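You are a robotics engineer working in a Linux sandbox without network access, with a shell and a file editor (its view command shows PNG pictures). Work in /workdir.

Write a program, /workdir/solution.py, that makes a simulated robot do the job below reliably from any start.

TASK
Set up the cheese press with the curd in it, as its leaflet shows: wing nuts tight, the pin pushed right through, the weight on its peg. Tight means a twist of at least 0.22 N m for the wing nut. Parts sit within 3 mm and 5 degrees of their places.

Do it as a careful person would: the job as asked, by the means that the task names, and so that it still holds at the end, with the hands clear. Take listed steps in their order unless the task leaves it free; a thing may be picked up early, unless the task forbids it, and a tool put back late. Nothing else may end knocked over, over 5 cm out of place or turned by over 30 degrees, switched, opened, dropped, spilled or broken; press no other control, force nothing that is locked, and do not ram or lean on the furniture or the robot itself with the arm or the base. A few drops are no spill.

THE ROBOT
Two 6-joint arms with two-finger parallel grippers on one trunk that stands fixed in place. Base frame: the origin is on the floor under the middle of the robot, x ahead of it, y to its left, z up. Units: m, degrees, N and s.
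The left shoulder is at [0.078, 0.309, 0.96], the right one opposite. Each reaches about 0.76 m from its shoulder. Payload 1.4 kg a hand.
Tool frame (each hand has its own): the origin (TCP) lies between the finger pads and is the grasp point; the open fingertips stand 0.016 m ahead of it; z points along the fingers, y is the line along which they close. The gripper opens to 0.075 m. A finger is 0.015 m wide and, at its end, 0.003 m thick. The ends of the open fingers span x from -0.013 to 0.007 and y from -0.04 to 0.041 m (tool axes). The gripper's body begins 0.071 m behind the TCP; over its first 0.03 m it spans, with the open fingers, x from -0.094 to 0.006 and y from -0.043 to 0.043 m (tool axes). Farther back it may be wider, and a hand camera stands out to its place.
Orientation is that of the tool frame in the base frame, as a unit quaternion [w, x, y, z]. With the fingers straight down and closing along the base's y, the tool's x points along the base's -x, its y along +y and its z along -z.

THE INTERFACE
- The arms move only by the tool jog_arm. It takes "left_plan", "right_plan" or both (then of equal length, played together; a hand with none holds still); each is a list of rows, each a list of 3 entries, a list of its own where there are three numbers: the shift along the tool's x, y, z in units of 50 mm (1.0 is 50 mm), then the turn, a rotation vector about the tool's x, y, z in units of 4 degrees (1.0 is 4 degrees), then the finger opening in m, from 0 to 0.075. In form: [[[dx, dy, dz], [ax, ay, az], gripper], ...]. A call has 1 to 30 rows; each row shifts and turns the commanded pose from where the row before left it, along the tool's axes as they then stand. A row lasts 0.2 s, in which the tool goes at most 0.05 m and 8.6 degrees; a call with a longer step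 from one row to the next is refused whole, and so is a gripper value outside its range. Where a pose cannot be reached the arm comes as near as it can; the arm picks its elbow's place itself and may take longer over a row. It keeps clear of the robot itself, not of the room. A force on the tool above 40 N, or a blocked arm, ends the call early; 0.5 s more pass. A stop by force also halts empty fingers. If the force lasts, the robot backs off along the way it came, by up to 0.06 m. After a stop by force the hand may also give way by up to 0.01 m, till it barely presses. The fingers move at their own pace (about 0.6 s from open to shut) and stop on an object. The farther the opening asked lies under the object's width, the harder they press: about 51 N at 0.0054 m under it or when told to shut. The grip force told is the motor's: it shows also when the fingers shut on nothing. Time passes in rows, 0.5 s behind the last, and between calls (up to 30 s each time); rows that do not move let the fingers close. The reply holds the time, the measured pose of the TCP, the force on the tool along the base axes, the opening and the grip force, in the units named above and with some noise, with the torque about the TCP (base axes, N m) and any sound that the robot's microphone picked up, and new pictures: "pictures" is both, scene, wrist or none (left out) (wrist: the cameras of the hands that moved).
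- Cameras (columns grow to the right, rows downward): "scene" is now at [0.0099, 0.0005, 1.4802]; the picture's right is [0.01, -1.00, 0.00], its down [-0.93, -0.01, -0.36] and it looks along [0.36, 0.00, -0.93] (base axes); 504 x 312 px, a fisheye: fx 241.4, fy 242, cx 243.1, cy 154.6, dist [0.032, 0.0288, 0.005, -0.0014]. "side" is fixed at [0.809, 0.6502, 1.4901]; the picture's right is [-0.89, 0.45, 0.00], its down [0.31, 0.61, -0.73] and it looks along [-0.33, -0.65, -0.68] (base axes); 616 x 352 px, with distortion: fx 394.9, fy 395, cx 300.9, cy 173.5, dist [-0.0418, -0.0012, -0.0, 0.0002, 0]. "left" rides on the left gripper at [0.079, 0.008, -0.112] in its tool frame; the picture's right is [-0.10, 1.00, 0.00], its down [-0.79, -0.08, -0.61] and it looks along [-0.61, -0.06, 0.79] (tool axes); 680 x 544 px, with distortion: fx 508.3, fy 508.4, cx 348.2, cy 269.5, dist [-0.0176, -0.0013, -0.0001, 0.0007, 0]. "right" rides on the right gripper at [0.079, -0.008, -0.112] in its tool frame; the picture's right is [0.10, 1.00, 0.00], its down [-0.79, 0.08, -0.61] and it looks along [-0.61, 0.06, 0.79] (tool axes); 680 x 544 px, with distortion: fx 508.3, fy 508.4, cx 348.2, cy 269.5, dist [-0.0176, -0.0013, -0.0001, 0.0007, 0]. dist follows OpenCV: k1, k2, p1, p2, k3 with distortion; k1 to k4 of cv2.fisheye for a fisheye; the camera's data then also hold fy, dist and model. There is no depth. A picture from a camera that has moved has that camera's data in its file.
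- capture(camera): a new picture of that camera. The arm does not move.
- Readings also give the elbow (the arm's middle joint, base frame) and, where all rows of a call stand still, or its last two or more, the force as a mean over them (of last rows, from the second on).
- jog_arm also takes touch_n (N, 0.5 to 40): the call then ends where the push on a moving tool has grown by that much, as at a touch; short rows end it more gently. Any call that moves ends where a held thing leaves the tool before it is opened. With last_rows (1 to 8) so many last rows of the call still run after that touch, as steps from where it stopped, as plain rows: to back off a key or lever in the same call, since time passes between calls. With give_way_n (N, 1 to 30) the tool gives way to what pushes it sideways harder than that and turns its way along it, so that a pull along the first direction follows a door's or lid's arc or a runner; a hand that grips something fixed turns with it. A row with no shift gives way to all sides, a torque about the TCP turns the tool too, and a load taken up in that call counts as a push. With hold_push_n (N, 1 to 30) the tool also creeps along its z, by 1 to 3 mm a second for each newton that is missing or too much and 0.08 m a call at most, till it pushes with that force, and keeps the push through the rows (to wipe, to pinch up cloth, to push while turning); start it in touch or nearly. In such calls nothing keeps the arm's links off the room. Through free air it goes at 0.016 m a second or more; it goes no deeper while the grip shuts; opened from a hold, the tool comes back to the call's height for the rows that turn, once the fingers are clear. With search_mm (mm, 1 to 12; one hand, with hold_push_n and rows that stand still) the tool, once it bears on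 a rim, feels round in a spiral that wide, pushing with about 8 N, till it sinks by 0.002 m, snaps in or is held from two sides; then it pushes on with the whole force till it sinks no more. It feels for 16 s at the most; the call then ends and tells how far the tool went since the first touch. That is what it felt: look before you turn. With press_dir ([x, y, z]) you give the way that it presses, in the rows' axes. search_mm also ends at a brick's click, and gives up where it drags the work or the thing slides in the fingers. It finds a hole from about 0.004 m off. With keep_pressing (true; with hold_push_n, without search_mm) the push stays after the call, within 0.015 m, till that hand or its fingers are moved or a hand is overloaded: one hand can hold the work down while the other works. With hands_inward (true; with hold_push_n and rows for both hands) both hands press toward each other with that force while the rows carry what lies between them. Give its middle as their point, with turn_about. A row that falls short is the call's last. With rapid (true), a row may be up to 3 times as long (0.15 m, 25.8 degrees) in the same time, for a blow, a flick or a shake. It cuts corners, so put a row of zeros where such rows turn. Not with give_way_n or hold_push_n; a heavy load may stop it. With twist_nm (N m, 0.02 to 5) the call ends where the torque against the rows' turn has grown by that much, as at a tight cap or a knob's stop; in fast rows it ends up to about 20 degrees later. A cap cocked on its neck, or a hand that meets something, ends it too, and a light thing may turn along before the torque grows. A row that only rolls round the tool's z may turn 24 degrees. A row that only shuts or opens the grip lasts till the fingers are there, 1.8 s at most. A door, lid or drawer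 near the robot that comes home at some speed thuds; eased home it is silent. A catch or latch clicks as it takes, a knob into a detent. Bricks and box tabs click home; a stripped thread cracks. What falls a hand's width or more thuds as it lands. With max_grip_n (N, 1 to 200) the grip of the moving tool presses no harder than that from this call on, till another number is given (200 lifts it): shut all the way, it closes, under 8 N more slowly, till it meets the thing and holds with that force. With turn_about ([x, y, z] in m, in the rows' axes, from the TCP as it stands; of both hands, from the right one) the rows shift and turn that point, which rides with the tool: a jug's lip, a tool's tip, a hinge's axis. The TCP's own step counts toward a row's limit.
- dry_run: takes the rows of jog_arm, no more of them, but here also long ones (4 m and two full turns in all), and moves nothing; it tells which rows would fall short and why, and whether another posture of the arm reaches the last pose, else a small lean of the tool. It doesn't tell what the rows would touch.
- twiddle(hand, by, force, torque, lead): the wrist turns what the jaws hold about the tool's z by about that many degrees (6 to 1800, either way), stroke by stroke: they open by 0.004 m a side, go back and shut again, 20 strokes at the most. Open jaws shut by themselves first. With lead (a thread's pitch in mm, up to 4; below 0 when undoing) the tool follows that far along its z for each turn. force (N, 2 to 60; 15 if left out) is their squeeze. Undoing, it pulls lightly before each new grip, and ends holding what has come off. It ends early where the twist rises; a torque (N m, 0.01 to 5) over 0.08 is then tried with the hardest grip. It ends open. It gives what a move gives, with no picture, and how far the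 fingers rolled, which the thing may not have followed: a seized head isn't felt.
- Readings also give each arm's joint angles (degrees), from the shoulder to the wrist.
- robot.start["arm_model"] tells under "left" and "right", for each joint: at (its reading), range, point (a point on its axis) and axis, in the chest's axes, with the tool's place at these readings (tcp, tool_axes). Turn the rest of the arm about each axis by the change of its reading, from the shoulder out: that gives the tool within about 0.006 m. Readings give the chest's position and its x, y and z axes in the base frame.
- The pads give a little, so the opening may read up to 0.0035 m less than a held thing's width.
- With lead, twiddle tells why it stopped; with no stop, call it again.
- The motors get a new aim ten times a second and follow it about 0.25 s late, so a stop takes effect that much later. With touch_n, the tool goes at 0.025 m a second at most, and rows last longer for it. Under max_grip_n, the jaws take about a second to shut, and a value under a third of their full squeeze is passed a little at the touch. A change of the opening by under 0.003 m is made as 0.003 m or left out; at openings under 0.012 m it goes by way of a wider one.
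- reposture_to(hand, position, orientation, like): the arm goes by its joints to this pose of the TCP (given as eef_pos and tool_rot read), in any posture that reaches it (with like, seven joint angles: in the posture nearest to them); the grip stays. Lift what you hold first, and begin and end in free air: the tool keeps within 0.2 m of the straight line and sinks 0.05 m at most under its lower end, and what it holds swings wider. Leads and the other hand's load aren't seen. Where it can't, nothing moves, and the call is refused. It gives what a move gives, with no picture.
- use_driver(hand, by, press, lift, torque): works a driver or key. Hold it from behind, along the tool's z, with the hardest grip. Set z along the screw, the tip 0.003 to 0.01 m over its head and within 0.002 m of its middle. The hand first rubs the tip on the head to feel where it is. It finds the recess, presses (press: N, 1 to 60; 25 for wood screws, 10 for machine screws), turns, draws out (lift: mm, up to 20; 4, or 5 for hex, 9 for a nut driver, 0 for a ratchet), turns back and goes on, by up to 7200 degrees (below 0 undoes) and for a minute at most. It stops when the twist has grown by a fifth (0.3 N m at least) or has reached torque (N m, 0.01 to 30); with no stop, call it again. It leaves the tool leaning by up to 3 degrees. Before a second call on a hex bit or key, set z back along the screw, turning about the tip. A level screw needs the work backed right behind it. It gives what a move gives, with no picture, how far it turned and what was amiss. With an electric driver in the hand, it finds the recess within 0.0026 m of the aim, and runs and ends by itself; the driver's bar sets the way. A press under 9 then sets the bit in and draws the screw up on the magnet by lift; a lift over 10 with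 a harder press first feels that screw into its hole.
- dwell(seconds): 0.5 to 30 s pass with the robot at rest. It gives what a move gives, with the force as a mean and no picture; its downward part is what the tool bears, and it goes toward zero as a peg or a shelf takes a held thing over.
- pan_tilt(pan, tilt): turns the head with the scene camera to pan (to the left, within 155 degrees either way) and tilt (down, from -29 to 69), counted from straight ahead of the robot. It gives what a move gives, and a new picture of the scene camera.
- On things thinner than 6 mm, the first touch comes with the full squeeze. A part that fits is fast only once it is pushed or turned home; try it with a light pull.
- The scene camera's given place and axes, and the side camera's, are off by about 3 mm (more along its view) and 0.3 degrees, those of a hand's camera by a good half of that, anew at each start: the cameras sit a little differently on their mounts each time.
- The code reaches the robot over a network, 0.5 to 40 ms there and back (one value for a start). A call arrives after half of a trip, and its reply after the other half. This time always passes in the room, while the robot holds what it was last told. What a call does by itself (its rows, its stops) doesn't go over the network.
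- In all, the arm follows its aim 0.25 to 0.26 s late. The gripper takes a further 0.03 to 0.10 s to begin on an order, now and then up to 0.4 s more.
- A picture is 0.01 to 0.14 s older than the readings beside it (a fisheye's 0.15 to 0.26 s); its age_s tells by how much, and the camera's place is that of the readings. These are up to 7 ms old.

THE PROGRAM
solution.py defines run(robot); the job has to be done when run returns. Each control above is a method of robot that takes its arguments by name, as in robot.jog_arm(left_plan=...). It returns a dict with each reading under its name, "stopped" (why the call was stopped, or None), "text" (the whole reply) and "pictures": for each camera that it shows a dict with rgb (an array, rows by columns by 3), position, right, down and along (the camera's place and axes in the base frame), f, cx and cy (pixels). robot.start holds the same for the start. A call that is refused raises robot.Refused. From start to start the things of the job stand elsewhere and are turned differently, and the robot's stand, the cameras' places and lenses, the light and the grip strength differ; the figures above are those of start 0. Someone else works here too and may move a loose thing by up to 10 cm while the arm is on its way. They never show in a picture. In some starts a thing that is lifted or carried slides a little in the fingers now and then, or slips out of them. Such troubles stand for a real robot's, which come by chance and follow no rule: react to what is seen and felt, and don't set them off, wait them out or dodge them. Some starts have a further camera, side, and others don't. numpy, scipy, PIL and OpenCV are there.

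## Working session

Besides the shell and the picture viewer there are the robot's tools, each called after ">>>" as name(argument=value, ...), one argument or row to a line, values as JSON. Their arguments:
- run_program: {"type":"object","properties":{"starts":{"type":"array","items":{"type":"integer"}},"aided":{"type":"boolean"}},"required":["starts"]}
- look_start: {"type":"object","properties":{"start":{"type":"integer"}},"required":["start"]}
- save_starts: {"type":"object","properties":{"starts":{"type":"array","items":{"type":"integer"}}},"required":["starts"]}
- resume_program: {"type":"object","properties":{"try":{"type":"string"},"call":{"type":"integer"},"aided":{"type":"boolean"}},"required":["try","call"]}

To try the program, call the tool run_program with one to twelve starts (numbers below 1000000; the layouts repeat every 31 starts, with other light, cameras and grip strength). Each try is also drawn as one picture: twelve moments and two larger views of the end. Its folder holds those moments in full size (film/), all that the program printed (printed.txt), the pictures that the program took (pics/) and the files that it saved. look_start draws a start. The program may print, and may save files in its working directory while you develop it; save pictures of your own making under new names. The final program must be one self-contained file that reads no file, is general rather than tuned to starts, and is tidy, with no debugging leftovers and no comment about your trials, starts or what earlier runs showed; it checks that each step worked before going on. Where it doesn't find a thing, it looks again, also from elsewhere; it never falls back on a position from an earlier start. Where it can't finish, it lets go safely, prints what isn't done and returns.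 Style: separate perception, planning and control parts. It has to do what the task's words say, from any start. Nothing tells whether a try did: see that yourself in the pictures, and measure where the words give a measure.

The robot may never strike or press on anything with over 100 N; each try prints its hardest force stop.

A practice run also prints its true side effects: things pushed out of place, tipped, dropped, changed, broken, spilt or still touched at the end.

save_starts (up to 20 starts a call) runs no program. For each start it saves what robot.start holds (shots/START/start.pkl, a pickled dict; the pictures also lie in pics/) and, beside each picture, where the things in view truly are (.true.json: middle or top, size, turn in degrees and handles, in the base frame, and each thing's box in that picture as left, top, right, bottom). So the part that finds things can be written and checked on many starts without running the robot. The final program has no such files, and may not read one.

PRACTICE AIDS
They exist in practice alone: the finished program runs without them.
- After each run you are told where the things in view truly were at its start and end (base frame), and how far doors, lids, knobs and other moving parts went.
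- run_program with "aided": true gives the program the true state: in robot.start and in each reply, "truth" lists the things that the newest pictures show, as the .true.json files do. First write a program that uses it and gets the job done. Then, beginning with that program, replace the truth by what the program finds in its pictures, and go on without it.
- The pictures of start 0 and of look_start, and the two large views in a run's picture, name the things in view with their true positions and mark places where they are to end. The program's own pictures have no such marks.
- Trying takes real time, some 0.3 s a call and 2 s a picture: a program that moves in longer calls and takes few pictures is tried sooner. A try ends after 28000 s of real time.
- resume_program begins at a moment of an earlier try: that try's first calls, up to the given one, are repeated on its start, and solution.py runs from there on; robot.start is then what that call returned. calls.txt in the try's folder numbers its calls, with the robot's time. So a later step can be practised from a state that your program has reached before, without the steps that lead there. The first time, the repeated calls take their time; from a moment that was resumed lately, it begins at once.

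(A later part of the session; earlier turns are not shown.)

>>> run_program(
  starts=[0,1,2,3,5,7,11,16,19,21,27,30],
)

```text
start 0: the program ran to its end; ended at 75 s after 55 calls; force stops 0; side effects: none; picture: runs/010_start0/film.png
truly, at the start (base frame, m): cheese press base middle [0.46, -0.135, 0.817], turned -83.0 degrees; whey dish middle [0.622, 0.292, 0.759], turned 92.0 degrees; cheese mould middle [0.665, 0.112, 0.776], turned -64.0 degrees; cheese curd middle [0.514, 0.23, 0.77], turned 89.0 degrees; round follower middle [0.558, 0.08, 0.763], turned 3.0 degrees; press pillar middle [0.51, 0.291, 0.796], turned -69.0 degrees; press pillar middle [0.31, 0.282, 0.753], turned -85.0 degrees; press bridge middle [0.559, -0.521, 0.78], turned 27.0 degrees; press plunger middle [0.356, 0.077, 0.749], turned 89.0 degrees; press lever middle [0.631, -0.318, 0.769], turned 104.0 degrees; pivot pin middle [0.413, -0.505, 0.758], turned 172.0 degrees; iron weight middle [0.374, -0.594, 0.76], turned 121.0 degrees; wing nut middle [0.469, -0.369, 0.759], turned -12.0 degrees; wing nut middle [0.443, -0.428, 0.759], turned -89.0 degrees; lever board middle [0.488, -0.445, 0.745], turned -89.0 degrees; curd board middle [0.534, 0.188, 0.753], turned -83.0 degrees
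truly, at the end (base frame, m): cheese press base middle [0.46, -0.135, 0.817], turned -83.0 degrees; whey dish middle [0.622, 0.292, 0.759], turned 92.0 degrees; cheese mould middle [0.665, 0.112, 0.776], turned -64.0 degrees; cheese curd middle [0.514, 0.23, 0.77], turned 89.0 degrees; round follower middle [0.558, 0.08, 0.763], turned 3.0 degrees; press pillar middle [0.51, 0.291, 0.796], turned -69.0 degrees; press pillar middle [0.31, 0.282, 0.753], turned -85.0 degrees; press bridge middle [0.559, -0.521, 0.78], turned 27.0 degrees; press plunger middle [0.356, 0.077, 0.749], turned 89.0 degrees; press lever middle [0.631, -0.318, 0.769], turned 104.0 degrees; pivot pin middle [0.413, -0.505, 0.758], turned 172.0 degrees; iron weight middle [0.374, -0.594, 0.76], turned 121.0 degrees; wing nut middle [0.469, -0.369, 0.759], turned -12.0 degrees; wing nut middle [0.443, -0.428, 0.759], turned -89.0 degrees; lever board middle [0.488, -0.445, 0.745], turned -89.0 degrees; curd board middle [0.534, 0.188, 0.753], turned -83.0 degrees
t 75.0 cpu 1 fine [ 3.8  3.5  2.6  1.6  3.8 11.1  7.   2.4  2.6  1.6  1.7  2.5  2.9  3.9
  2.3  0.6]

start 1: the program ran to its end; ended at 71 s after 55 calls; force stops 0; side effects: none; picture: runs/010_start1/film.png
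truly, at the start (base frame, m): cheese press base middle [0.585, -0.031, 0.817], turned -113.0 degrees; whey dish middle [0.682, 0.418, 0.758], turned -10.0 degrees; cheese mould middle [0.615, 0.224, 0.776], turned -73.0 degrees; cheese curd middle [0.552, 0.401, 0.77], turned -128.0 degrees; round follower middle [0.376, 0.164, 0.761], turned -132.0 degrees; press pillar middle [0.414, 0.239, 0.796], turned -20.0 degrees; press pillar middle [0.525, 0.174, 0.796], turned 156.0 degrees; press bridge middle [0.518, -0.498, 0.777], turned -6.0 degrees; press plunger middle [0.463, 0.309, 0.779], turned -155.0 degrees; press lever middle [0.61, -0.323, 0.769], turned 105.0 degrees; pivot pin middle [0.457, -0.302, 0.758], turned 89.0 degrees; iron weight middle [0.44, -0.357, 0.764], turned 161.0 degrees; wing nut middle [0.525, -0.244, 0.759], turned 163.0 degrees; wing nut middle [0.518, -0.321, 0.759], turned -88.0 degrees; lever board middle [0.545, -0.35, 0.745], turned -90.0 degrees; curd board middle [0.545, 0.28, 0.753], turned -90.0 degrees
truly, at the end (base frame, m): cheese press base middle [0.585, -0.031, 0.817], turned -113.0 degrees; whey dish middle [0.682, 0.418, 0.758], turned -10.0 degrees; cheese mould middle [0.615, 0.224, 0.776], turned -73.0 degrees; cheese curd middle [0.552, 0.401, 0.77], turned -128.0 degrees; round follower middle [0.376, 0.164, 0.761], turned -132.0 degrees; press pillar middle [0.414, 0.239, 0.796], turned -20.0 degrees; press pillar middle [0.525, 0.174, 0.796], turned 156.0 degrees; press bridge middle [0.518, -0.498, 0.777], turned -6.0 degrees; press plunger middle [0.463, 0.309, 0.779], turned -155.0 degrees; press lever middle [0.61, -0.323, 0.769], turned 105.0 degrees; pivot pin middle [0.457, -0.302, 0.758],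 turned 89.0 degrees; iron weight middle [0.44, -0.357, 0.764], turned 161.0 degrees; wing nut middle [0.525, -0.244, 0.759], turned 163.0 degrees; wing nut middle [0.518, -0.321, 0.759], turned -88.0 degrees; curd board middle [0.545, 0.28, 0.753], turned -90.0 degrees; lever board middle [0.545, -0.35, 0.745], turned -90.0 degrees
t 71.3 cpu 1 fine [ 2.2  2.7  2.2  2.3  5.1  6.6 16.3 22.6  2.3  2.9  1.1  0.4  4.7  1.4
  2.9  1.4]

start 2: the program ran to its end; ended at 74 s after 55 calls; force stops 0; side effects: none; picture: runs/010_start2/film.png
truly, at the start (base frame, m): cheese press base middle [0.475, 0.031, 0.817], turned 2.0 degrees; whey dish middle [0.524, 0.464, 0.758], turned 95.0 degrees; cheese mould middle [0.442, 0.224, 0.776], turned -3.0 degrees; cheese curd middle [0.389, 0.327, 0.77], turned -45.0 degrees; round follower middle [0.28, 0.191, 0.763], turned -31.0 degrees; press pillar middle [0.369, 0.4, 0.796], turned -106.0 degrees; press pillar middle [0.279, 0.333, 0.796], turned -66.0 degrees; press bridge middle [0.536, -0.339, 0.78], turned 92.0 degrees; press plunger middle [0.597, 0.189, 0.769], turned 9.0 degrees; press lever middle [0.605, -0.324, 0.769], turned 79.0 degrees; pivot pin middle [0.316, -0.29, 0.754], turned -75.0 degrees; iron weight middle [0.326, -0.423, 0.764], turned 152.0 degrees; wing nut middle [0.457, -0.232, 0.759], turned 20.0 degrees; wing nut middle [0.445, -0.376, 0.759], turned -7.0 degrees; curd board middle [0.431, 0.321, 0.753], turned -87.0 degrees; lever board middle [0.472, -0.322, 0.745], turned -88.0 degrees
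truly, at the end (base frame, m): cheese press base middle [0.475, 0.031, 0.817], turned 2.0 degrees; whey dish middle [0.524, 0.464, 0.758], turned 95.0 degrees; cheese mould middle [0.442, 0.224, 0.776], turned -3.0 degrees; cheese curd middle [0.389, 0.327, 0.77], turned -45.0 degrees; round follower middle [0.28, 0.191, 0.763], turned -31.0 degrees; press pillar middle [0.369, 0.4, 0.796], turned -106.0 degrees; press pillar middle [0.279, 0.333, 0.796], turned -66.0 degrees; press bridge middle [0.536, -0.339, 0.78], turned 92.0 degrees; press plunger middle [0.597, 0.189, 0.769], turned 9.0 degrees; press lever middle [0.605, -0.324, 0.769], turned 79.0 degrees; pivot pin middle [0.316, -0.29, 0.754], turned -75.0 degrees; iron weight middle [0.326, -0.423, 0.764], turned 152.0 degrees; wing nut middle [0.457, -0.232, 0.759], turned 20.0 degrees; wing nut middle [0.445, -0.376, 0.759], turned -7.0 degrees; curd board middle [0.431, 0.321, 0.753], turned -87.0 degrees; lever board middle [0.472, -0.322, 0.745], turned -88.0 degrees
t 74.2 cpu 1 fine [1.4 5.4 3.7 0.8 5.2 3.9 4.1 5.7 2.4 4.2 3.1 1.2 6.3 7.8 5.7 2.6]

start 3: the program ran to its end; ended at 72 s after 55 calls; force stops 0; side effects: none; picture: runs/010_start3/film.png
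truly, at the start (base frame, m): cheese press base middle [0.5, 0.044, 0.817], turned 18.0 degrees; whey dish middle [0.661, 0.46, 0.758], turned 40.0 degrees; cheese mould middle [0.642, 0.257, 0.776], turned 54.0 degrees; cheese curd middle [0.448, 0.466, 0.77], turned 84.0 degrees; round follower middle [0.463, 0.282, 0.763], turned 114.0 degrees; press pillar middle [0.346, 0.531, 0.753], turned -174.0 degrees; press pillar middle [0.519, 0.431, 0.796], turned -153.0 degrees; press bridge middle [0.518, -0.239, 0.78], turned -86.0 degrees; press plunger middle [0.357, 0.276, 0.779], turned 158.0 degrees; press lever middle [0.619, -0.206, 0.769], turned -118.0 degrees; pivot pin middle [0.328, -0.227, 0.758], turned -6.0 degrees; iron weight middle [0.385, -0.372, 0.764], turned 30.0 degrees; wing nut middle [0.469, -0.162, 0.759], turned -86.0 degrees; wing nut middle [0.456, -0.217, 0.759], turned -169.0 degrees; lever board middle [0.483, -0.242, 0.745], turned -86.0 degrees; curd board middle [0.504, 0.364, 0.753], turned -83.0 degrees
truly, at the end (base frame, m): cheese press base middle [0.5, 0.044, 0.817], turned 18.0 degrees; whey dish middle [0.661, 0.46, 0.758], turned 40.0 degrees; cheese mould middle [0.642, 0.257, 0.776], turned 54.0 degrees; cheese curd middle [0.448, 0.466, 0.77], turned 84.0 degrees; round follower middle [0.463, 0.282, 0.763], turned 114.0 degrees; press pillar middle [0.346, 0.531, 0.753], turned -174.0 degrees; press pillar middle [0.519, 0.431, 0.796], turned -153.0 degrees; press bridge middle [0.518, -0.239, 0.78], turned -86.0 degrees; press plunger middle [0.357, 0.276, 0.779], turned 158.0 degrees; press lever middle [0.619, -0.206, 0.769], turned -118.0 degrees; pivot pin middle [0.328, -0.227, 0.758], turned -6.0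 degrees; iron weight middle [0.385, -0.372, 0.764], turned 30.0 degrees; wing nut middle [0.469, -0.162, 0.759], turned -86.0 degrees; wing nut middle [0.456, -0.217, 0.759], turned -169.0 degrees; lever board middle [0.483, -0.242, 0.745], turned -86.0 degrees; curd board middle [0.504, 0.364, 0.753], turned -83.0 degrees
t 71.9 cpu 1 fine [2.6 1.5 1.5 1.7 6.1 3.  4.2 0.9 1.2 4.5 2.2 2.6 6.9 9.  5.4 3.7]

start 5: the program ran to its end; ended at 78 s after 55 calls; force stops 0; side effects: none; picture: runs/010_start5/film.png
truly, at the start (base frame, m): cheese press base middle [0.505, -0.026, 0.817], turned -123.0 degrees; whey dish middle [0.668, 0.343, 0.759], turned -70.0 degrees; cheese mould middle [0.578, 0.194, 0.776], turned 78.0 degrees; cheese curd middle [0.491, 0.39, 0.77], turned -85.0 degrees; round follower middle [0.458, 0.283, 0.763], turned 81.0 degrees; press pillar middle [0.421, 0.355, 0.796], turned -148.0 degrees; press pillar middle [0.332, 0.361, 0.786], turned -129.0 degrees; press bridge middle [0.536, -0.38, 0.78], turned -92.0 degrees; press plunger middle [0.35, 0.263, 0.779], turned -159.0 degrees; press lever middle [0.601, -0.406, 0.769], turned 90.0 degrees; pivot pin middle [0.394, -0.317, 0.758], turned 123.0 degrees; iron weight middle [0.343, -0.43, 0.764], turned 99.0 degrees; wing nut middle [0.46, -0.287, 0.759], turned -92.0 degrees; wing nut middle [0.462, -0.42, 0.759], turned -89.0 degrees; lever board middle [0.501, -0.378, 0.745], turned -92.0 degrees; curd board middle [0.501, 0.305, 0.753], turned -95.0 degrees
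truly, at the end (base frame, m): cheese press base middle [0.505, -0.026, 0.817], turned -123.0 degrees; whey dish middle [0.668, 0.343, 0.759], turned -70.0 degrees; cheese mould middle [0.578, 0.194, 0.776], turned 78.0 degrees; cheese curd middle [0.491, 0.39, 0.77], turned -85.0 degrees; round follower middle [0.458, 0.283, 0.763], turned 81.0 degrees; press pillar middle [0.421, 0.355, 0.796], turned -148.0 degrees; press pillar middle [0.332, 0.361, 0.786], turned -129.0 degrees; press bridge middle [0.536, -0.38, 0.78], turned -92.0 degrees; press plunger middle [0.35, 0.263, 0.779], turned -159.0 degrees; press lever middle [0.601, -0.406, 0.769], turned 90.0 degrees; pivot pin middle [0.394, -0.317, 0.758], turned 123.0 degrees; iron weight middle [0.343, -0.43, 0.764], turned 99.0 degrees; wing nut middle [0.46, -0.287, 0.759], turned -92.0 degrees; wing nut middle [0.462, -0.42, 0.759], turned -89.0 degrees; curd board middle [0.501, 0.305, 0.753], turned -95.0 degrees; lever board middle [0.501, -0.378, 0.745], turned -92.0 degrees
t 77.7 cpu 1 fine [ 2.9  2.2  1.1  0.9  6.8 10.2 11.2  2.8  0.9  1.9  4.8  3.3  1.7  1.2
  1.   0.7]

start 7: the program ran to its end; ended at 76 s after 55 calls; force stops 0; side effects: none; picture: runs/010_start7/film.png
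truly, at the start (base frame, m): cheese press base middle [0.551, -0.132, 0.817], turned 14.0 degrees; whey dish middle [0.66, 0.352, 0.759], turned -118.0 degrees; cheese mould middle [0.596, 0.148, 0.776], turned 108.0 degrees; cheese curd middle [0.448, 0.354, 0.77], turned -19.0 degrees; round follower middle [0.472, 0.18, 0.763], turned -2.0 degrees; press pillar middle [0.403, 0.139, 0.796], turned 120.0 degrees; press pillar middle [0.444, 0.067, 0.753], turned 173.0 degrees; press bridge middle [0.543, -0.482, 0.78], turned 93.0 degrees; press plunger middle [0.651, 0.233, 0.779], turned 92.0 degrees; press lever middle [0.648, -0.454, 0.769], turned 72.0 degrees; pivot pin middle [0.385, -0.371, 0.758], turned -102.0 degrees; iron weight middle [0.394, -0.531, 0.764], turned 125.0 degrees; wing nut middle [0.476, -0.287, 0.749], turned -38.0 degrees; wing nut middle [0.476, -0.41, 0.759], turned -102.0 degrees; lever board middle [0.516, -0.438, 0.745], turned -102.0 degrees; curd board middle [0.547, 0.238, 0.753], turned -97.0 degrees
truly, at the end (base frame, m): cheese press base middle [0.551, -0.132, 0.817], turned 14.0 degrees; whey dish middle [0.66, 0.352, 0.759], turned -118.0 degrees; cheese mould middle [0.596, 0.148, 0.776], turned 108.0 degrees; cheese curd middle [0.448, 0.354, 0.77], turned -19.0 degrees; round follower middle [0.472, 0.18, 0.763], turned -2.0 degrees; press pillar middle [0.403, 0.139, 0.796], turned 120.0 degrees; press pillar middle [0.444, 0.067, 0.753], turned 173.0 degrees; press bridge middle [0.543, -0.482, 0.78], turned 93.0 degrees; press plunger middle [0.651, 0.233, 0.779], turned 92.0 degrees; press lever middle [0.648, -0.454, 0.769], turned 72.0 degrees; pivot pin middle [0.385, -0.371, 0.758], turned -102.0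 degrees; iron weight middle [0.394, -0.531, 0.764], turned 125.0 degrees; wing nut middle [0.476, -0.287, 0.749], turned -38.0 degrees; wing nut middle [0.476, -0.41, 0.759], turned -102.0 degrees; curd board middle [0.547, 0.238, 0.753], turned -97.0 degrees; lever board middle [0.516, -0.438, 0.745], turned -102.0 degrees
t 75.7 cpu 1 fine [ 5.   2.3  0.4  0.1  6.7 10.3  5.3  3.8  1.9  4.   0.4  0.6  2.3  4.7
  0.7  1.7]

start 11: the program ran to its end; ended at 75 s after 55 calls; force stops 0; side effects: none; picture: runs/010_start11/film.png
truly, at the start (base frame, m): cheese press base middle [0.414, 0.061, 0.817], turned -98.0 degrees; whey dish middle [0.647, 0.412, 0.758], turned -4.0 degrees; cheese mould middle [0.654, 0.247, 0.773], turned 136.0 degrees; cheese curd middle [0.465, 0.465, 0.77], turned 40.0 degrees; round follower middle [0.457, 0.307, 0.763], turned -138.0 degrees; press pillar middle [0.351, 0.418, 0.796], turned 2.0 degrees; press pillar middle [0.344, 0.509, 0.796], turned -143.0 degrees; press bridge middle [0.584, -0.367, 0.78], turned 1.0 degrees; press plunger middle [0.389, 0.545, 0.749], turned 174.0 degrees; press lever middle [0.633, -0.136, 0.769], turned -103.0 degrees; pivot pin middle [0.44, -0.204, 0.758], turned 177.0 degrees; iron weight middle [0.358, -0.316, 0.76], turned -41.0 degrees; wing nut middle [0.481, -0.153, 0.759], turned 73.0 degrees; wing nut middle [0.511, -0.206, 0.759], turned 72.0 degrees; curd board middle [0.481, 0.38, 0.753], turned -92.0 degrees; lever board middle [0.53, -0.259, 0.745], turned -89.0 degrees
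truly, at the end (base frame, m): cheese press base middle [0.414, 0.061, 0.817], turned -98.0 degrees; whey dish middle [0.647, 0.412, 0.758], turned -4.0 degrees; cheese mould middle [0.654, 0.247, 0.773], turned 136.0 degrees; cheese curd middle [0.465, 0.465, 0.77], turned 40.0 degrees; round follower middle [0.457, 0.307, 0.763], turned -138.0 degrees; press pillar middle [0.351, 0.418, 0.796], turned 2.0 degrees; press pillar middle [0.344, 0.509, 0.796], turned -143.0 degrees; press bridge middle [0.584, -0.367, 0.78], turned 1.0 degrees; press plunger middle [0.389, 0.545, 0.749], turned 174.0 degrees; press lever middle [0.633, -0.136, 0.769], turned -103.0 degrees; pivot pin middle [0.44, -0.204, 0.758], turned 177.0 degrees; iron weight middle [0.358, -0.316, 0.76], turned -41.0 degrees; wing nut middle [0.481, -0.153, 0.759], turned 73.0 degrees; wing nut middle [0.511, -0.206, 0.759], turned 72.0 degrees; curd board middle [0.481, 0.38, 0.753], turned -92.0 degrees; lever board middle [0.53, -0.259, 0.745], turned -89.0 degrees
t 74.7 cpu 1 fine [ 3.8  1.9  1.2  1.   5.2  4.4 12.8  6.   1.3  0.9  1.4  2.   0.8  0.7
  1.6  2.1]

start 16: the program ran to its end; ended at 75 s after 55 calls; force stops 0; side effects: none; picture: runs/010_start16/film.png
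truly, at the start (base frame, m): cheese press base middle [0.448, -0.04, 0.817], turned 109.0 degrees; whey dish middle [0.651, 0.394, 0.759], turned 111.0 degrees; cheese mould middle [0.64, 0.165, 0.776], turned 127.0 degrees; cheese curd middle [0.411, 0.346, 0.77], turned 75.0 degrees; round follower middle [0.464, 0.208, 0.763], turned -67.0 degrees; press pillar middle [0.566, 0.293, 0.796], turned 35.0 degrees; press pillar middle [0.37, 0.24, 0.796], turned -118.0 degrees; press bridge middle [0.538, -0.5, 0.776], turned 2.0 degrees; press plunger middle [0.332, 0.389, 0.769], turned -139.0 degrees; press lever middle [0.655, -0.216, 0.769], turned -127.0 degrees; pivot pin middle [0.341, -0.383, 0.758], turned 104.0 degrees; iron weight middle [0.377, -0.477, 0.764], turned 71.0 degrees; wing nut middle [0.469, -0.256, 0.759], turned 95.0 degrees; wing nut middle [0.455, -0.387, 0.759], turned 98.0 degrees; curd board middle [0.506, 0.276, 0.753], turned -87.0 degrees; lever board middle [0.495, -0.35, 0.745], turned -90.0 degrees
truly, at the end (base frame, m): cheese press base middle [0.448, -0.04, 0.817], turned 109.0 degrees; whey dish middle [0.651, 0.394, 0.759], turned 111.0 degrees; cheese mould middle [0.64, 0.165, 0.776], turned 127.0 degrees; cheese curd middle [0.411, 0.346, 0.77], turned 75.0 degrees; round follower middle [0.464, 0.208, 0.763], turned -67.0 degrees; press pillar middle [0.566, 0.293, 0.796], turned 35.0 degrees; press pillar middle [0.37, 0.24, 0.796], turned -118.0 degrees; press bridge middle [0.538, -0.5, 0.776], turned 2.0 degrees; press plunger middle [0.332, 0.389, 0.769], turned -139.0 degrees; press lever middle [0.655, -0.216, 0.769], turned -127.0 degrees; pivot pin middle [0.341, -0.383, 0.758], turned 104.0 degrees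; iron weight middle [0.377, -0.477, 0.764], turned 71.0 degrees; wing nut middle [0.469, -0.256, 0.759], turned 95.0 degrees; wing nut middle [0.455, -0.387, 0.759], turned 98.0 degrees; lever board middle [0.495, -0.35, 0.745], turned -90.0 degrees; curd board middle [0.506, 0.276, 0.753], turned -87.0 degrees
t 75.1 cpu 1 fine [ 4.4  2.   0.9  2.2  6.   2.8 11.   3.   1.3  1.5  0.8  2.   3.4  4.
  0.7  1.4]

start 19: the program ran to its end; ended at 77 s after 55 calls; force stops 0; side effects: none; picture: runs/010_start19/film.png
truly, at the start (base frame, m): cheese press base middle [0.476, 0.069, 0.817], turned -151.0 degrees; whey dish middle [0.349, 0.475, 0.759], turned -96.0 degrees; cheese mould middle [0.662, 0.471, 0.773], turned -85.0 degrees; cheese curd middle [0.454, 0.526, 0.767], turned -108.0 degrees; round follower middle [0.532, 0.367, 0.763], turned 8.0 degrees; press pillar middle [0.398, 0.198, 0.753], turned 179.0 degrees; press pillar middle [0.33, 0.362, 0.796], turned 147.0 degrees; press bridge middle [0.564, -0.258, 0.78], turned -89.0 degrees; press plunger middle [0.398, 0.306, 0.779], turned 168.0 degrees; press lever middle [0.669, -0.343, 0.769], turned -118.0 degrees; pivot pin middle [0.429, -0.242, 0.758], turned -175.0 degrees; iron weight middle [0.395, -0.388, 0.764], turned -113.0 degrees; wing nut middle [0.477, -0.187, 0.759], turned 7.0 degrees; wing nut middle [0.495, -0.224, 0.759], turned -179.0 degrees; curd board middle [0.486, 0.384, 0.753], turned -91.0 degrees; lever board middle [0.529, -0.259, 0.745], turned -89.0 degrees
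truly, at the end (base frame, m): cheese press base middle [0.476, 0.069, 0.817], turned -151.0 degrees; whey dish middle [0.349, 0.475, 0.759], turned -96.0 degrees; cheese mould middle [0.662, 0.471, 0.773], turned -85.0 degrees; cheese curd middle [0.454, 0.526, 0.767], turned -108.0 degrees; round follower middle [0.532, 0.367, 0.763], turned 8.0 degrees; press pillar middle [0.398, 0.198, 0.753], turned 179.0 degrees; press pillar middle [0.33, 0.362, 0.796], turned 147.0 degrees; press bridge middle [0.564, -0.258, 0.78], turned -89.0 degrees; press plunger middle [0.398, 0.306, 0.779], turned 168.0 degrees; press lever middle [0.669, -0.343, 0.769], turned -118.0 degrees; pivot pin middle [0.429, -0.242, 0.758], turned -175.0 degrees; iron weight middle [0.395, -0.388, 0.764], turned -113.0 degrees; wing nut middle [0.477, -0.187, 0.759], turned 7.0 degrees; wing nut middle [0.495, -0.224, 0.759], turned -179.0 degrees; curd board middle [0.486, 0.384, 0.753], turned -91.0 degrees; lever board middle [0.529, -0.259, 0.745], turned -89.0 degrees
t 77.0 cpu 1 fine [2.  2.5 1.5 0.7 4.3 3.8 0.9 1.5 2.2 4.4 0.8 1.  1.7 1.7 0.8 1.7]

start 21: the program ran to its end; ended at 77 s after 55 calls; force stops 0; side effects: none; picture: runs/010_start21/film.png
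truly, at the start (base frame, m): cheese press base middle [0.464, 0.026, 0.817], turned 1.0 degrees; whey dish middle [0.584, 0.382, 0.759], turned -96.0 degrees; cheese mould middle [0.524, 0.251, 0.776], turned -121.0 degrees; cheese curd middle [0.405, 0.371, 0.77], turned 144.0 degrees; round follower middle [0.321, 0.324, 0.763], turned 5.0 degrees; press pillar middle [0.651, 0.305, 0.753], turned -83.0 degrees; press pillar middle [0.457, 0.459, 0.796], turned 104.0 degrees; press bridge middle [0.494, -0.197, 0.78], turned 96.0 degrees; press plunger middle [0.379, 0.218, 0.779], turned -112.0 degrees; press lever middle [0.632, -0.255, 0.747], turned -97.0 degrees; pivot pin middle [0.319, -0.208, 0.758], turned -179.0 degrees; iron weight middle [0.335, -0.406, 0.762], turned -163.0 degrees; wing nut middle [0.401, -0.17, 0.759], turned 69.0 degrees; wing nut middle [0.408, -0.345, 0.759], turned -1.0 degrees; curd board middle [0.437, 0.332, 0.753], turned -88.0 degrees; lever board middle [0.432, -0.278, 0.745], turned -96.0 degrees
truly, at the end (base frame, m): cheese press base middle [0.464, 0.026, 0.817], turned 1.0 degrees; whey dish middle [0.584, 0.382, 0.759], turned -96.0 degrees; cheese mould middle [0.524, 0.251, 0.776], turned -121.0 degrees; cheese curd middle [0.405, 0.371, 0.77], turned 144.0 degrees; round follower middle [0.321, 0.324, 0.763], turned 5.0 degrees; press pillar middle [0.651, 0.305, 0.753], turned -83.0 degrees; press pillar middle [0.457, 0.459, 0.796], turned 104.0 degrees; press bridge middle [0.494, -0.197, 0.78], turned 96.0 degrees; press plunger middle [0.379, 0.218, 0.779], turned -112.0 degrees; press lever middle [0.632, -0.255, 0.747], turned -97.0 degrees; pivot pin middle [0.319, -0.208, 0.758], turned -179.0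 degrees; iron weight middle [0.335, -0.406, 0.762], turned -163.0 degrees; wing nut middle [0.401, -0.17, 0.759], turned 69.0 degrees; wing nut middle [0.408, -0.345, 0.759], turned -1.0 degrees; lever board middle [0.432, -0.278, 0.745], turned -96.0 degrees; curd board middle [0.437, 0.332, 0.753], turned -88.0 degrees
t 76.7 cpu 1 fine [2.3 0.3 0.4 1.3 8.7 6.5 2.1 1.3 2.3 3.  4.3 0.5 1.3 0.6 1.4 3. ]

start 27: the program ran to its end; ended at 73 s after 55 calls; force stops 0; side effects: none; picture: runs/010_start27/film.png
truly, at the start (base frame, m): cheese press base middle [0.52, -0.155, 0.817], turned -158.0 degrees; whey dish middle [0.605, 0.214, 0.759], turned -7.0 degrees; cheese mould middle [0.599, 0.068, 0.776], turned 126.0 degrees; cheese curd middle [0.452, 0.357, 0.765], turned 171.0 degrees; round follower middle [0.421, 0.209, 0.763], turned 107.0 degrees; press pillar middle [0.502, 0.162, 0.796], turned 123.0 degrees; press pillar middle [0.293, 0.275, 0.786], turned 176.0 degrees; press bridge middle [0.478, -0.399, 0.78], turned -90.0 degrees; press plunger middle [0.399, 0.051, 0.749], turned 9.0 degrees; press lever middle [0.617, -0.502, 0.767], turned -127.0 degrees; pivot pin middle [0.34, -0.381, 0.758], turned 136.0 degrees; iron weight middle [0.313, -0.479, 0.764], turned -39.0 degrees; wing nut middle [0.418, -0.342, 0.759], turned 153.0 degrees; wing nut middle [0.421, -0.459, 0.759], turned 114.0 degrees; lever board middle [0.442, -0.44, 0.745], turned -90.0 degrees; curd board middle [0.463, 0.206, 0.753], turned -95.0 degrees
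truly, at the end (base frame, m): cheese press base middle [0.52, -0.155, 0.817], turned -158.0 degrees; whey dish middle [0.605, 0.214, 0.759], turned -7.0 degrees; cheese mould middle [0.599, 0.068, 0.776], turned 126.0 degrees; cheese curd middle [0.452, 0.357, 0.765], turned 171.0 degrees; round follower middle [0.421, 0.209, 0.763], turned 107.0 degrees; press pillar middle [0.502, 0.162, 0.796], turned 123.0 degrees; press pillar middle [0.293, 0.275, 0.786], turned 176.0 degrees; press bridge middle [0.478, -0.399, 0.78], turned -90.0 degrees; press plunger middle [0.399, 0.051, 0.749], turned 9.0 degrees; press lever middle [0.617, -0.502, 0.767], turned -127.0 degrees; pivot pin middle [0.34, -0.381, 0.758], turned 136.0 degrees; iron weight middle [0.313, -0.479, 0.764], turned -39.0 degrees; wing nut middle [0.418, -0.342, 0.759], turned 153.0 degrees; wing nut middle [0.421, -0.459, 0.759], turned 114.0 degrees; curd board middle [0.463, 0.206, 0.753], turned -95.0 degrees; lever board middle [0.442, -0.44, 0.745], turned -90.0 degrees
t 72.8 cpu 1 fine [ 1.8  2.   0.7  0.9  8.9  2.9  3.4 12.3  1.2  3.   1.   1.   6.6  3.8
  3.3  0.7]

start 30: the program ran to its end; ended at 71 s after 55 calls; force stops 0; side effects: none; picture: runs/010_start30/film.png
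truly, at the start (base frame, m): cheese press base middle [0.429, -0.045, 0.817], turned 100.0 degrees; whey dish middle [0.64, 0.397, 0.759], turned -119.0 degrees; cheese mould middle [0.603, 0.134, 0.773], turned 148.0 degrees; cheese curd middle [0.494, 0.324, 0.77], turned -104.0 degrees; round follower middle [0.436, 0.421, 0.76], turned -112.0 degrees; press pillar middle [0.464, 0.109, 0.781], turned -177.0 degrees; press pillar middle [0.635, 0.276, 0.796], turned -177.0 degrees; press bridge middle [0.534, -0.483, 0.78], turned 85.0 degrees; press plunger middle [0.351, 0.421, 0.769], turned -141.0 degrees; press lever middle [0.639, -0.371, 0.769], turned -100.0 degrees; pivot pin middle [0.336, -0.333, 0.758], turned -60.0 degrees; iron weight middle [0.413, -0.402, 0.764], turned 72.0 degrees; wing nut middle [0.516, -0.257, 0.752], turned 93.0 degrees; wing nut middle [0.501, -0.324, 0.759], turned -82.0 degrees; lever board middle [0.483, -0.399, 0.745], turned -88.0 degrees; curd board middle [0.495, 0.28, 0.753], turned -90.0 degrees
truly, at the end (base frame, m): cheese press base middle [0.429, -0.045, 0.817], turned 100.0 degrees; whey dish middle [0.64, 0.397, 0.759], turned -119.0 degrees; cheese mould middle [0.603, 0.134, 0.773], turned 148.0 degrees; cheese curd middle [0.494, 0.324, 0.77], turned -104.0 degrees; round follower middle [0.436, 0.421, 0.76], turned -112.0 degrees; press pillar middle [0.464, 0.109, 0.781], turned -177.0 degrees; press pillar middle [0.635, 0.276, 0.796], turned -177.0 degrees; press bridge middle [0.534, -0.483, 0.78], turned 85.0 degrees; press plunger middle [0.351, 0.421, 0.769], turned -141.0 degrees; press lever middle [0.639, -0.371, 0.769], turned -100.0 degrees; pivot pin middle [0.336, -0.333, 0.758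], turned -60.0 degrees; iron weight middle [0.413, -0.402, 0.764], turned 72.0 degrees; wing nut middle [0.516, -0.257, 0.752], turned 93.0 degrees; wing nut middle [0.501, -0.324, 0.759], turned -82.0 degrees; curd board middle [0.495, 0.28, 0.753], turned -90.0 degrees; lever board middle [0.483, -0.399, 0.745], turned -88.0 degrees
t 71.0 cpu 1 fine [0.2 0.9 0.3 0.5 1.2 3.  2.1 2.2 1.6 3.6 5.5 1.4 4.3 1.2 2.2 1.3]
```

```bash
cd /workdir; cat > tmp/t.py <<'E'
import sys; sys.path[:0]=['dev','tmp']
from viz import *
for s in (1,5):
    st,log,moves=pickle.load(open(f'runs/010_start{s}/survey.pkl','rb'))
    for m in moves[:20]:
        print(m[0][0],str(m[1]).ljust(3),'lag',m[2]/DEG,'h',m[3].astype(int),'lead',m[4]/DEG,'q',(m[5]/DEG).round(0))
    print()
E
python3 tmp/t.py | sed 's/  */ /g'
```

```text
l far lag [ 0.17 0.09 -0.35 0.45 0.38 0.24] h [ 1 -1 1 -1 -1 1] lead [ 0.59 -1.26 0.8 -0.6 -0.47 1.19] q [-25. 2. 98. 74. 89. 0.]
r far lag [ 0.36 0.86 -0.9 -0.21 -0.28 0.12] h [-1 -1 1 1 1 -1] lead [-0.06 -0.49 0.25 0.84 0.57 -0.83] q [19. 1. 99. 75. 91. -1.]
l far lag [-0.21 0.33 -0.01 -0.83 -0.49 -0.27] h [-1 -1 1 1 -1 1] lead [-0.51 -0.93 0.79 0.54 -0.96 0.92] q [-33. -3. 101. 79. 65. 37.]
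l far lag [ 0.15 -0.72 -0.04 0.26 -0.08 0.28] h [ 1 1 1 -1 1 -1] lead [ 0.59 0.92 0.75 -0.92 0.69 -0.69] q [ 12. 8. 105. 61. 70. 1.]
l 0 lag [-0.1 0.08 0.34 -0.1 0.04 -0.23] h [ 1 -1 -1 1 -1 1] lead [ 0.5 -1.36 -1.09 0.62 -0.98 0.89] q [ 12. 7. 105. 62. 69. 2.]
l 1 lag [ 0.3 -0.15 -0.37 0.5 0.13 0.39] h [-1 1 1 -1 1 -1] lead [-0.17 0.83 0.62 -0.49 0.85 -0.46] q [ 11. 7. 105. 61. 70. 0.]
l 2 lag [-0.12 0.3 0.16 -0.08 -0.1 -0.48] h [ 1 -1 -1 1 1 1] lead [ 0.59 -1.16 -1.19 0.89 0.75 0.68] q [ 12. 7. 105. 62. 70. 2.]
l 3 lag [-0.03 -0.28 -0.17 -0.11 0.15 0.25] h [-1 1 1 -1 -1 -1] lead [-0.28 0.76 0.56 -0.65 -0.8 -0.54] q [ 11. 7. 105. 62. 69. 1.]
l far lag [-0.07 0.73 -0.4 0.45 -0.11 -0.29] h [-1 1 -1 1 1 -1] lead [-0.35 1.49 -1.71 1.27 0.75 -0.83] q [ -1. 24. 80. 63. 73. -87.]
l far lag [ 0.24 -0.19 0.26 -0.19 -0.06 0.06] h [-1 1 -1 1 1 -1] lead [-0.12 1.3 -1.44 1.08 0.69 -0.77] q [-19. 26. 77. 70. 79. -99.]
l far lag [ 0.13 -1.13 1.17 -0.85 -0.18 0.41] h [-1 -1 1 -1 -1 -1] lead [ 0.02 -2.1 1.64 -1.31 -1.1 -0.36] q [ -53. 21. 88. 68. 63. -104.]
l far lag [-0.7 1.02 -0.92 0.85 0.4 -0. ] h [ 1 1 -1 1 1 -1] lead [ 0.08 1.53 -1.55 1.33 0.97 -0.36] q [ -22. 49. 34. 78. 88. -106.]
l 0 lag [ 0.15 0.66 -0.38 0.31 -0.35 0.15] h [-1 1 -1 1 1 -1] lead [-0.32 2.18 -1.93 1.65 0.62 -0.21] q [ -23. 49. 34. 78. 89. -106.]
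l 1 lag [ 0.18 -0.8 0.39 -0.68 0.36 -0.41] h [ 1 1 -1 1 -1 1] lead [ 0.37 1.39 -1.55 0.97 -0.71 0.58] q [ -23. 50. 33. 79. 88. -104.]
l 2 lag [ 0.18 -0.71 -1.64 -0.07 0.05 0.1 ] h [ 1 -1 1 -1 1 -1] lead [ 0.55 -2.2 -0.65 -1.04 0.92 -0.55] q [ -23. 50. 35. 78. 88. -106.]
l 3 lag [-0.04 0.64 2.27 1.18 -0.13 -0.11] h [ 1 -1 -1 -1 1 1] lead [ 0.51 -1.55 -0.43 0.14 0.79 0.54] q [ -23. 49. 31. 77. 89. -105.]
l far lag [-0.34 0.22 0.02 -1.33 -0.04 0.71] h [ 1 -1 1 -1 1 1] lead [ 0.17 -1.33 0.77 -1.2 0.74 1.26] q [45. 20. 87. 52. 95. 74.]
l far lag [ 0.48 0.42 -0.2 0.44 -0.22 -0.39] h [ 1 -1 1 1 1 1] lead [ 0.65 -0.91 0.57 1.25 0.52 0.86] q [62. 2. 99. 68. 95. 78.]
l far lag [-0.18 -0.99 0.03 -0.88 0.31 -0.35] h [-1 1 -1 1 -1 -1] lead [-0.17 0.81 -0.79 0.37 -0.65 -0.75] q [-25. 3. 98. 76. 89. -0.]
r far lag [-0.21 -0.7 0.62 0.4 0.19 -0.3 ] h [-1 1 -1 -1 -1 1] lead [-0.27 1.25 -1.16 -0.8 -0.86 0.73] q [-11. 15. 89. 73. 79. 10.]

l far lag [ 0.08 0.1 -0.3 -0.4 -0.58 -0.3 ] h [-1 -1 1 1 1 -1] lead [-0.34 -1.25 0.85 0.65 0.27 -1.25] q [-25. 2. 98. 75. 91. -0.]
r far lag [-0.42 0.18 0.05 -0.3 0.49 -0.2 ] h [ 1 -1 -1 1 -1 1] lead [ 0. -1.17 -1.1 0.75 -0.36 0.75] q [21. 2. 98. 75. 89. 1.]
l far lag [ 0.02 0.46 -0.18 -0.17 -0.03 -0.02] h [-1 -1 1 1 -1 1] lead [-0.32 -0.79 0.67 0.48 -1.28 0.73] q [-33. -3. 101. 78. 65. 37.]
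l far lag [-0.08 -0.73 -0.01 0.85 0.56 0.17] h [ 1 1 1 -1 1 -1] lead [ 0.41 1.01 0.66 -0.6 0.81 -1.09] q [ 12. 8. 105. 61. 69. 1.]
l 0 lag [-0.02 0.09 -0.08 -0.63 0.06 0.09] h [-1 -1 1 1 1 1] lead [-0.4 -1.22 0.58 0.44 0.88 0.94] q [ 12. 7. 105. 63. 70. 2.]
l 1 lag [ 0.05 -0.34 0.46 0.06 -0.2 -0.4 ] h [-1 1 -1 -1 1 1] lead [-0.35 0.73 -1.03 -0.98 0.68 0.53] q [ 11. 7. 104. 62. 70. 2.]
l 2 lag [-0.11 0.2 -0.04 0.38 -0.32 0.29] h [ 1 -1 1 -1 -1 -1] lead [ 0.29 -1.26 0.94 -0.6 -1.3 -1.01] q [ 12. 7. 105. 61. 69. 1.]
l 3 lag [-0.04 -0.06 -0.05 0.24 -0.04 0.15] h [-1 1 -1 1 -1 1] lead [-0.52 0.81 -1.11 0.72 -1.34 0.89] q [ 12. 7. 105. 62. 69. 2.]
l far lag [ 0.23 0.56 -0.57 0.18 0.33 -0.28] h [-1 1 -1 1 1 -1] lead [-0.29 1.37 -1.68 0.91 0.76 -1.18] q [ -2. 25. 80. 63. 73. -87.]
l far lag [ 0.38 -0.24 0.35 -0.11 0.02 0.41] h [-1 1 -1 1 1 -1] lead [ 0.09 1.13 -1.33 0.79 0.78 -0.77] q [-19. 26. 77. 70. 79. -99.]
l far lag [ 0.02 -0.52 0.14 0.01 -0.26 0.17] h [-1 -1 1 -1 -1 -1] lead [ 0.11 -1.59 0.9 -0.76 -1.35 -0.59] q [ -53. 20. 89. 67. 63. -103.]
l far lag [-0.71 0.24 0.97 -0.63 0.15 -0.22] h [ 1 1 -1 1 1 -1] lead [-0.01 1.01 -0.25 0.16 0.75 -0.82] q [ -22. 49. 33. 79. 88. -105.]
l 0 lag [ 0.2 -0.16 -0.97 0.26 -0.04 0.24] h [-1 1 1 -1 1 -1] lead [-0.18 0.85 0.61 -0.95 0.71 -0.58] q [ -23. 49. 35. 78. 89. -106.]
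l 1 lag [ 0.21 -0.11 2.34 -1.06 0.34 -0.64] h [ 1 -1 -1 1 -1 1] lead [ 0.34 -1.65 1.41 -0.72 -0.94 0.48] q [ -23. 49. 31. 79. 88. -104.]
l 2 lag [ 0.16 0.66 -3.61 2.14 -0.05 0.29] h [ 1 -1 1 -1 1 -1] lead [ 0.5 -0.99 -1.6 0.45 0.9 -0.74] q [ -23. 49. 37. 76. 89. -106.]
l 3 lag [ 0.03 0.56 -1.23 0.21 0.12 0.18] h [ 1 1 -1 1 -1 1] lead [ 0.53 1.79 -1.56 0.89 -0.85 0.86] q [ -23. 49. 35. 78. 88. -105.]
l far lag [-0.41 -0.83 1.12 -0.84 -0.3 -0.26] h [ 1 -1 1 -1 1 1] lead [ 0.13 -1.43 0.27 -0.38 0.68 0.6 ] q [46. 21. 86. 52. 95. 74.]
l far lag [ 0.01 0.68 0.3 0.66 0.12 -0.32] h [ 1 -1 1 1 -1 1] lead [ 0.14 -0.75 0.57 0.96 -0.95 0.28] q [62. 2. 99. 67. 94. 78.]
l far lag [ 0.19 -0.6 -0.89 -0.3 -0.01 0.03] h [-1 1 -1 1 -1 -1] lead [ 0.02 1.08 -1.46 0.66 -0.96 -0.99] q [-25. 3. 99. 75. 90. -0.]
r far lag [ 0.59 -0.7 0.63 0.4 -0.69 0.19] h [-1 1 -1 -1 -1 1] lead [-0.12 0.77 -0.46 -0.85 -1.05 0.94] q [-12. 15. 89. 73. 80. 9.]
```

```bash
cd /workdir; ls runs/008_start4 runs/007_start4; cat runs/008_start4/solution.py 2>/dev/null | head -50; head -c 2500 runs/008_start4/printed.txt; cat tmp/dq.py | head -30
```

```text
runs/007_start4:
calls.txt
film
film.png
out.pkl
pics
printed.txt
solution.py

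runs/008_start4:
calls.txt
film
film.png
pics
printed.txt
solution.py
import numpy as np, cv2, pickle, time, os
from scipy.spatial.transform import Rotation as Rot
def quat2R(q): return Rot.from_quat([q[1],q[2],q[3],q[0]]).as_matrix()
def R2quat(R):
    q=Rot.from_matrix(R).as_quat(); return [float(q[3]),float(q[0]),float(q[1]),float(q[2])]
def rv(v): return Rot.from_rotvec(v).as_matrix()
VERB=False
DOWN=np.diag([-1.,1,-1])
def ori(yaw=0,pitch=0,roll=0):
    # pitch>0: fingers swing forward
    return rv([0,0,np.radians(yaw)])@rv([0,-np.radians(pitch),0])@rv([np.radians(roll),0,0])@DOWN
class X:
    def __init__(s,robot):
        s.r=robot; s.last=robot.start; s.log=[]
        s.cmd={h:s.pose(h) for h in('left','right')}
        s.grip={h:0.075 for h in('left','right')}
    def pose(s,h): return np.array(s.last[h+'_eef_pos']),quat2R(s.last[h+'_tool_rot'])
    def rec(s,r,tag=''):
        s.last=r; s.log.append((tag,r)); return r
    def rows(s,p0,R0,p1,R1,g,step=0.04,ang=8):
        w=Rot.from_matrix(R0.T@R1).as_rotvec()
        n=int(max(1,np.ceil(np.linalg.norm(p1-p0)/step),np.ceil(np.degrees(np.linalg.norm(w))/ang)))
        out=[]
        for i in range(n):
            R=R0@rv(w*i/n)
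            out.append([list(map(float,R.T@(p1-p0)/n/0.05)),list(map(float,np.degrees(w)/n/4)),g])
        return out
    def go(s,h,p,R,g=None,pictures='none',still=0,tag='',step=0.04,**kw):
        if g is not None: s.grip[h]=g
        p=np.array(p,float)
        p0,R0=s.cmd[h]
        rows=s.rows(p0,R0,p,R,s.grip[h],step)+[[[0,0,0],[0,0,0],s.grip[h]]]*still
        while rows:
            r=s.r.jog_arm(**{h+'_plan':rows[:30]},pictures=pictures if len(rows)<=30 else 'none',**kw); rows=rows[30:]
            s.rec(r,tag)
        s.cmd[h]=(p,R)
        pm,Rm=s.pose(h)
        if VERB: print(tag,h,'t',r['t'],'err',np.round((pm-p)*1000,1),np.round(np.degrees(Rot.from_matrix(Rm@R.T).as_rotvec()),2),'q',r[h+'_joint angles'],'F',r[h+'_wrist_force'],r['stopped'])
        return r
    def save(s,name='log.pkl'): pickle.dump(s.log,open(name,'wb'))
class Kin:
    J=[0,1,3,4,5,6]
    def __init__(s,start,h):
        m=start['arm_model'][h]
        s.at=np.radians(np.array(m['at']))[s.J]
        s.lim=np.radians(np.array(m['range']))[s.J]
        c=np.array(start['chest position']); A=np.array(start['chest axes']).T
        s.pt=np.array(m['point'])[s.J]@A.T+c
        ax=np.array(m['axis'])[s.J]@A.T; s.ax=ax/np.linalg.norm(ax,axis=1)[:,None]
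        s.p0=A@np.array(m['tcp'])+c
at [0.4391, -0.0109, 0.8104] [-10.52, 7.06, 9.17] 0.0749 0.1 None [([0.502, -0.015, 0.817], -175.0, 0)]
shut [0.4411, -0.0147, 0.8111] [-9.78, 6.04, 8.26] 0.0074 57.1 None [([0.503, -0.015, 0.817], -175.0, 0)]
pull [0.4379, -0.0172, 0.8112] [5.72, -3.86, 3.17] 0.0074 57.0 None [([0.503, -0.015, 0.817], -175.0, 0)]
pull [0.4213, -0.0076, 0.8106] [9.64, -3.99, -0.15] 0.0074 57.0 None [([0.489, -0.005, 0.817], -175.0, 0)]
pull [0.3936, 0.0061, 0.8095] [9.15, -3.3, 0.02] 0.0074 56.9 None [([0.463, 0.011, 0.817], -173.0, 0)]
pull [0.36, 0.0198, 0.8072] [9.54, -2.07, 0.38] 0.0004 54.9 None [([0.433, 0.019, 0.817], -174.0, 0)]
lift [0.3557, 0.0233, 0.8084] [3.59, -0.93, -4.12] 0.0004 54.7 None [([0.43, 0.02, 0.817], -174.0, 0)]
lift [0.3436, 0.0314, 0.8103] [3.16, -0.51, -6.49] 0.0004 54.3 None [([0.421, 0.025, 0.818], -175.0, 0)]
lift [0.3315, 0.0414, 0.813] [2.23, -0.44, -8.72] 0.0004 54.4 None [([0.412, 0.031, 0.818], -175.0, 0)]
off [0.3029, 0.0548, 0.8804] None 0.0745 0.2 None [([0.412, 0.031, 0.817], -175.0, 0)]
import sys; sys.path.insert(0,'dev')
from xlib import *
np.set_printoptions(suppress=True,precision=2,linewidth=170)
V,X=pickle.load(open('tmp/ba.pkl','rb'))
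st=pickle.load(open('shots/4/start.pkl','rb'))
K={h:Kin(st,h) for h in('left','right')}
for i,v in enumerate(V):
    if v['nin']<110: continue
    h=v['h']; k=K[h]; q=np.radians(v['r'][h+'_joint angles'])[k.J]
    p,R,pts,axs=k.fk(q,True)
    w=Rot.from_matrix(v['R']@v['cam'].R.T).as_rotvec(); dp=v['P']-v['cam'].p
    J=np.vstack([np.cross(axs,v['cam'].p-pts).T,axs.T])
    dq=np.degrees(np.linalg.solve(J,np.r_[dp,w]))
    qc=v['r'].get('qcmd')
    print(i,h[0],v['nin'],'dq',dq,'q',np.degrees(q).round(0),'lag',np.degrees(q-qc).round(1) if qc is not None else '')
```

```bash
cd /workdir; sed -n '/^def run/,$p' runs/007_start4/solution.py; python3 -c "
import pickle,numpy as np
np.set_printoptions(suppress=True,precision=2,linewidth=170)
o=pickle.load(open('runs/007_start4/out.pkl','rb')); print(type(o),len(o)); 
for x in o[:3]: print(x)
"; sed -n 1,12p runs/010_start5/calls.txt | cut -c1-400
```

```text
def run(robot):
    x=Y(robot)
    h='left'; k=x.k[h]
    q0=x.solve(h,[0.45,0.15,0.95],ori(-10,25))
    x.goq(h,q0)
    out=[]
    def step(q,still=0):
        r=x.goq(h,q,still=still); qm=k.ik(*x.pose(h),q)[0]
        out.append((r['t'],np.degrees(q-q0),np.degrees(qm-q0),r[h+'_wrist_force'],r[h+'_wrist_torque']))
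    seq=list(np.arange(0,3.01,0.3))+list(np.arange(2.7,-3.01,-0.3))+list(np.arange(-2.7,0.01,0.3))+[0,0,0]
    for d in (np.array([1,0,0,0,0,0]),np.array([0,1,-1,0,0,0]),np.array([0,0,0,1,1,1])):
        for a in seq: step(q0+np.radians(a*d))
    for a in (5,0,-5,0,2,0,-2,0):
        for i in range(3): step(q0+np.radians(a*np.array([1,1,-1,1,1,1])))
    r=robot.dwell(seconds=5); x.rec(r); print(r['text'])
    step(q0)
    pickle.dump(out,open('out.pkl','wb'))
<class 'list'> 157
(3.9, array([0., 0., 0., 0., 0., 0.]), array([-0.21, -1.17,  1.07,  1.41, -0.97, -0.73]), [-5.9, 2.5, -1.4], [0.01, 0.11, -0.07])
(4.7, array([0.3, 0. , 0. , 0. , 0. , 0. ]), array([-0.01, -1.27,  1.19,  0.99, -0.56, -0.64]), [-4.8, 3.5, -1.9], [-0.03, 0.09, -0.09])
(5.4, array([0.6, 0. , 0. , 0. , 0. , 0. ]), array([ 0.21, -1.26,  1.23,  0.79, -0.59, -0.66]), [-4.0, 3.6, -1.2], [0.01, 0.09, -0.09])
1 2.4 s jog_arm
2 4.5 s jog_arm
3 5.9 s pan_tilt
4 6.9 s dwell
5 7.0 s capture
6 9.4 s jog_arm
7 9.4 s capture
8 12.4 s jog_arm
9 12.4 s capture
10 13.6 s jog_arm
11 14.7 s jog_arm
12 15.9 s jog_arm
```

```bash
cd /workdir; cat > dev/plot.py <<'E'
import numpy as np, cv2
COL=[(200,0,0),(0,140,0),(0,0,220),(0,140,200),(160,0,160),(120,120,0),(0,0,0)]
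def plot(series,title='',w=520,h=260,lines=True):
    im=np.full((h,w,3),255,np.uint8)
    X=np.concatenate([np.asarray(s[0],float) for s in series]); Y=np.concatenate([np.asarray(s[1],float) for s in series])
    x0,x1,y0,y1=X.min(),X.max()+1e-9,Y.min(),Y.max()+1e-9
    f=lambda x,y:(int(40+(x-x0)/(x1-x0)*(w-50)),int(h-20-(y-y0)/(y1-y0)*(h-40)))
    def ticks(a,b):
        st=10**np.floor(np.log10((b-a)/2.5)); st*= 1 if (b-a)/st<8 else 2 if (b-a)/st<16 else 5
        return np.arange(np.ceil(a/st)*st,b,st)
    for y in ticks(y0,y1): cv2.line(im,f(x0,y),f(x1,y),(225,225,225)); cv2.putText(im,'%.3g'%round(y,6),(0,f(x0,y)[1]+4),0,0.35,0)
    for x in ticks(x0,x1): cv2.line(im,f(x,y0),f(x,y1),(235,235,235)); cv2.putText(im,'%.4g'%round(x,6),(f(x,y0)[0]-8,h-5),0,0.35,0)
    for i,s in enumerate(series):
        P=[f(x,y) for x,y in zip(s[0],s[1])]
        if lines: cv2.polylines(im,[np.array(P)],False,COL[i%7],1,cv2.LINE_AA)
        for p in P: cv2.circle(im,p,2,COL[i%7],-1)
    cv2.putText(im,title,(45,13),0,0.45,0)
    return im
E
cat > tmp/t.py <<'E'
import sys; sys.path[:0]=['dev','tmp']
from viz import *; from plot import plot
o=pickle.load(open('runs/007_start4/out.pkl','rb'))
c=np.array([x[1] for x in o]); m=np.array([x[2] for x in o]); n=np.arange(len(o))
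sheet([plot([(n,c[:,j]),(n,m[:,j]),(n,c[:,j]-m[:,j])],'j%d'%(j+1),780,300) for j in range(6)],2)
E
python3 tmp/t.py
```

```text
(no output)
```

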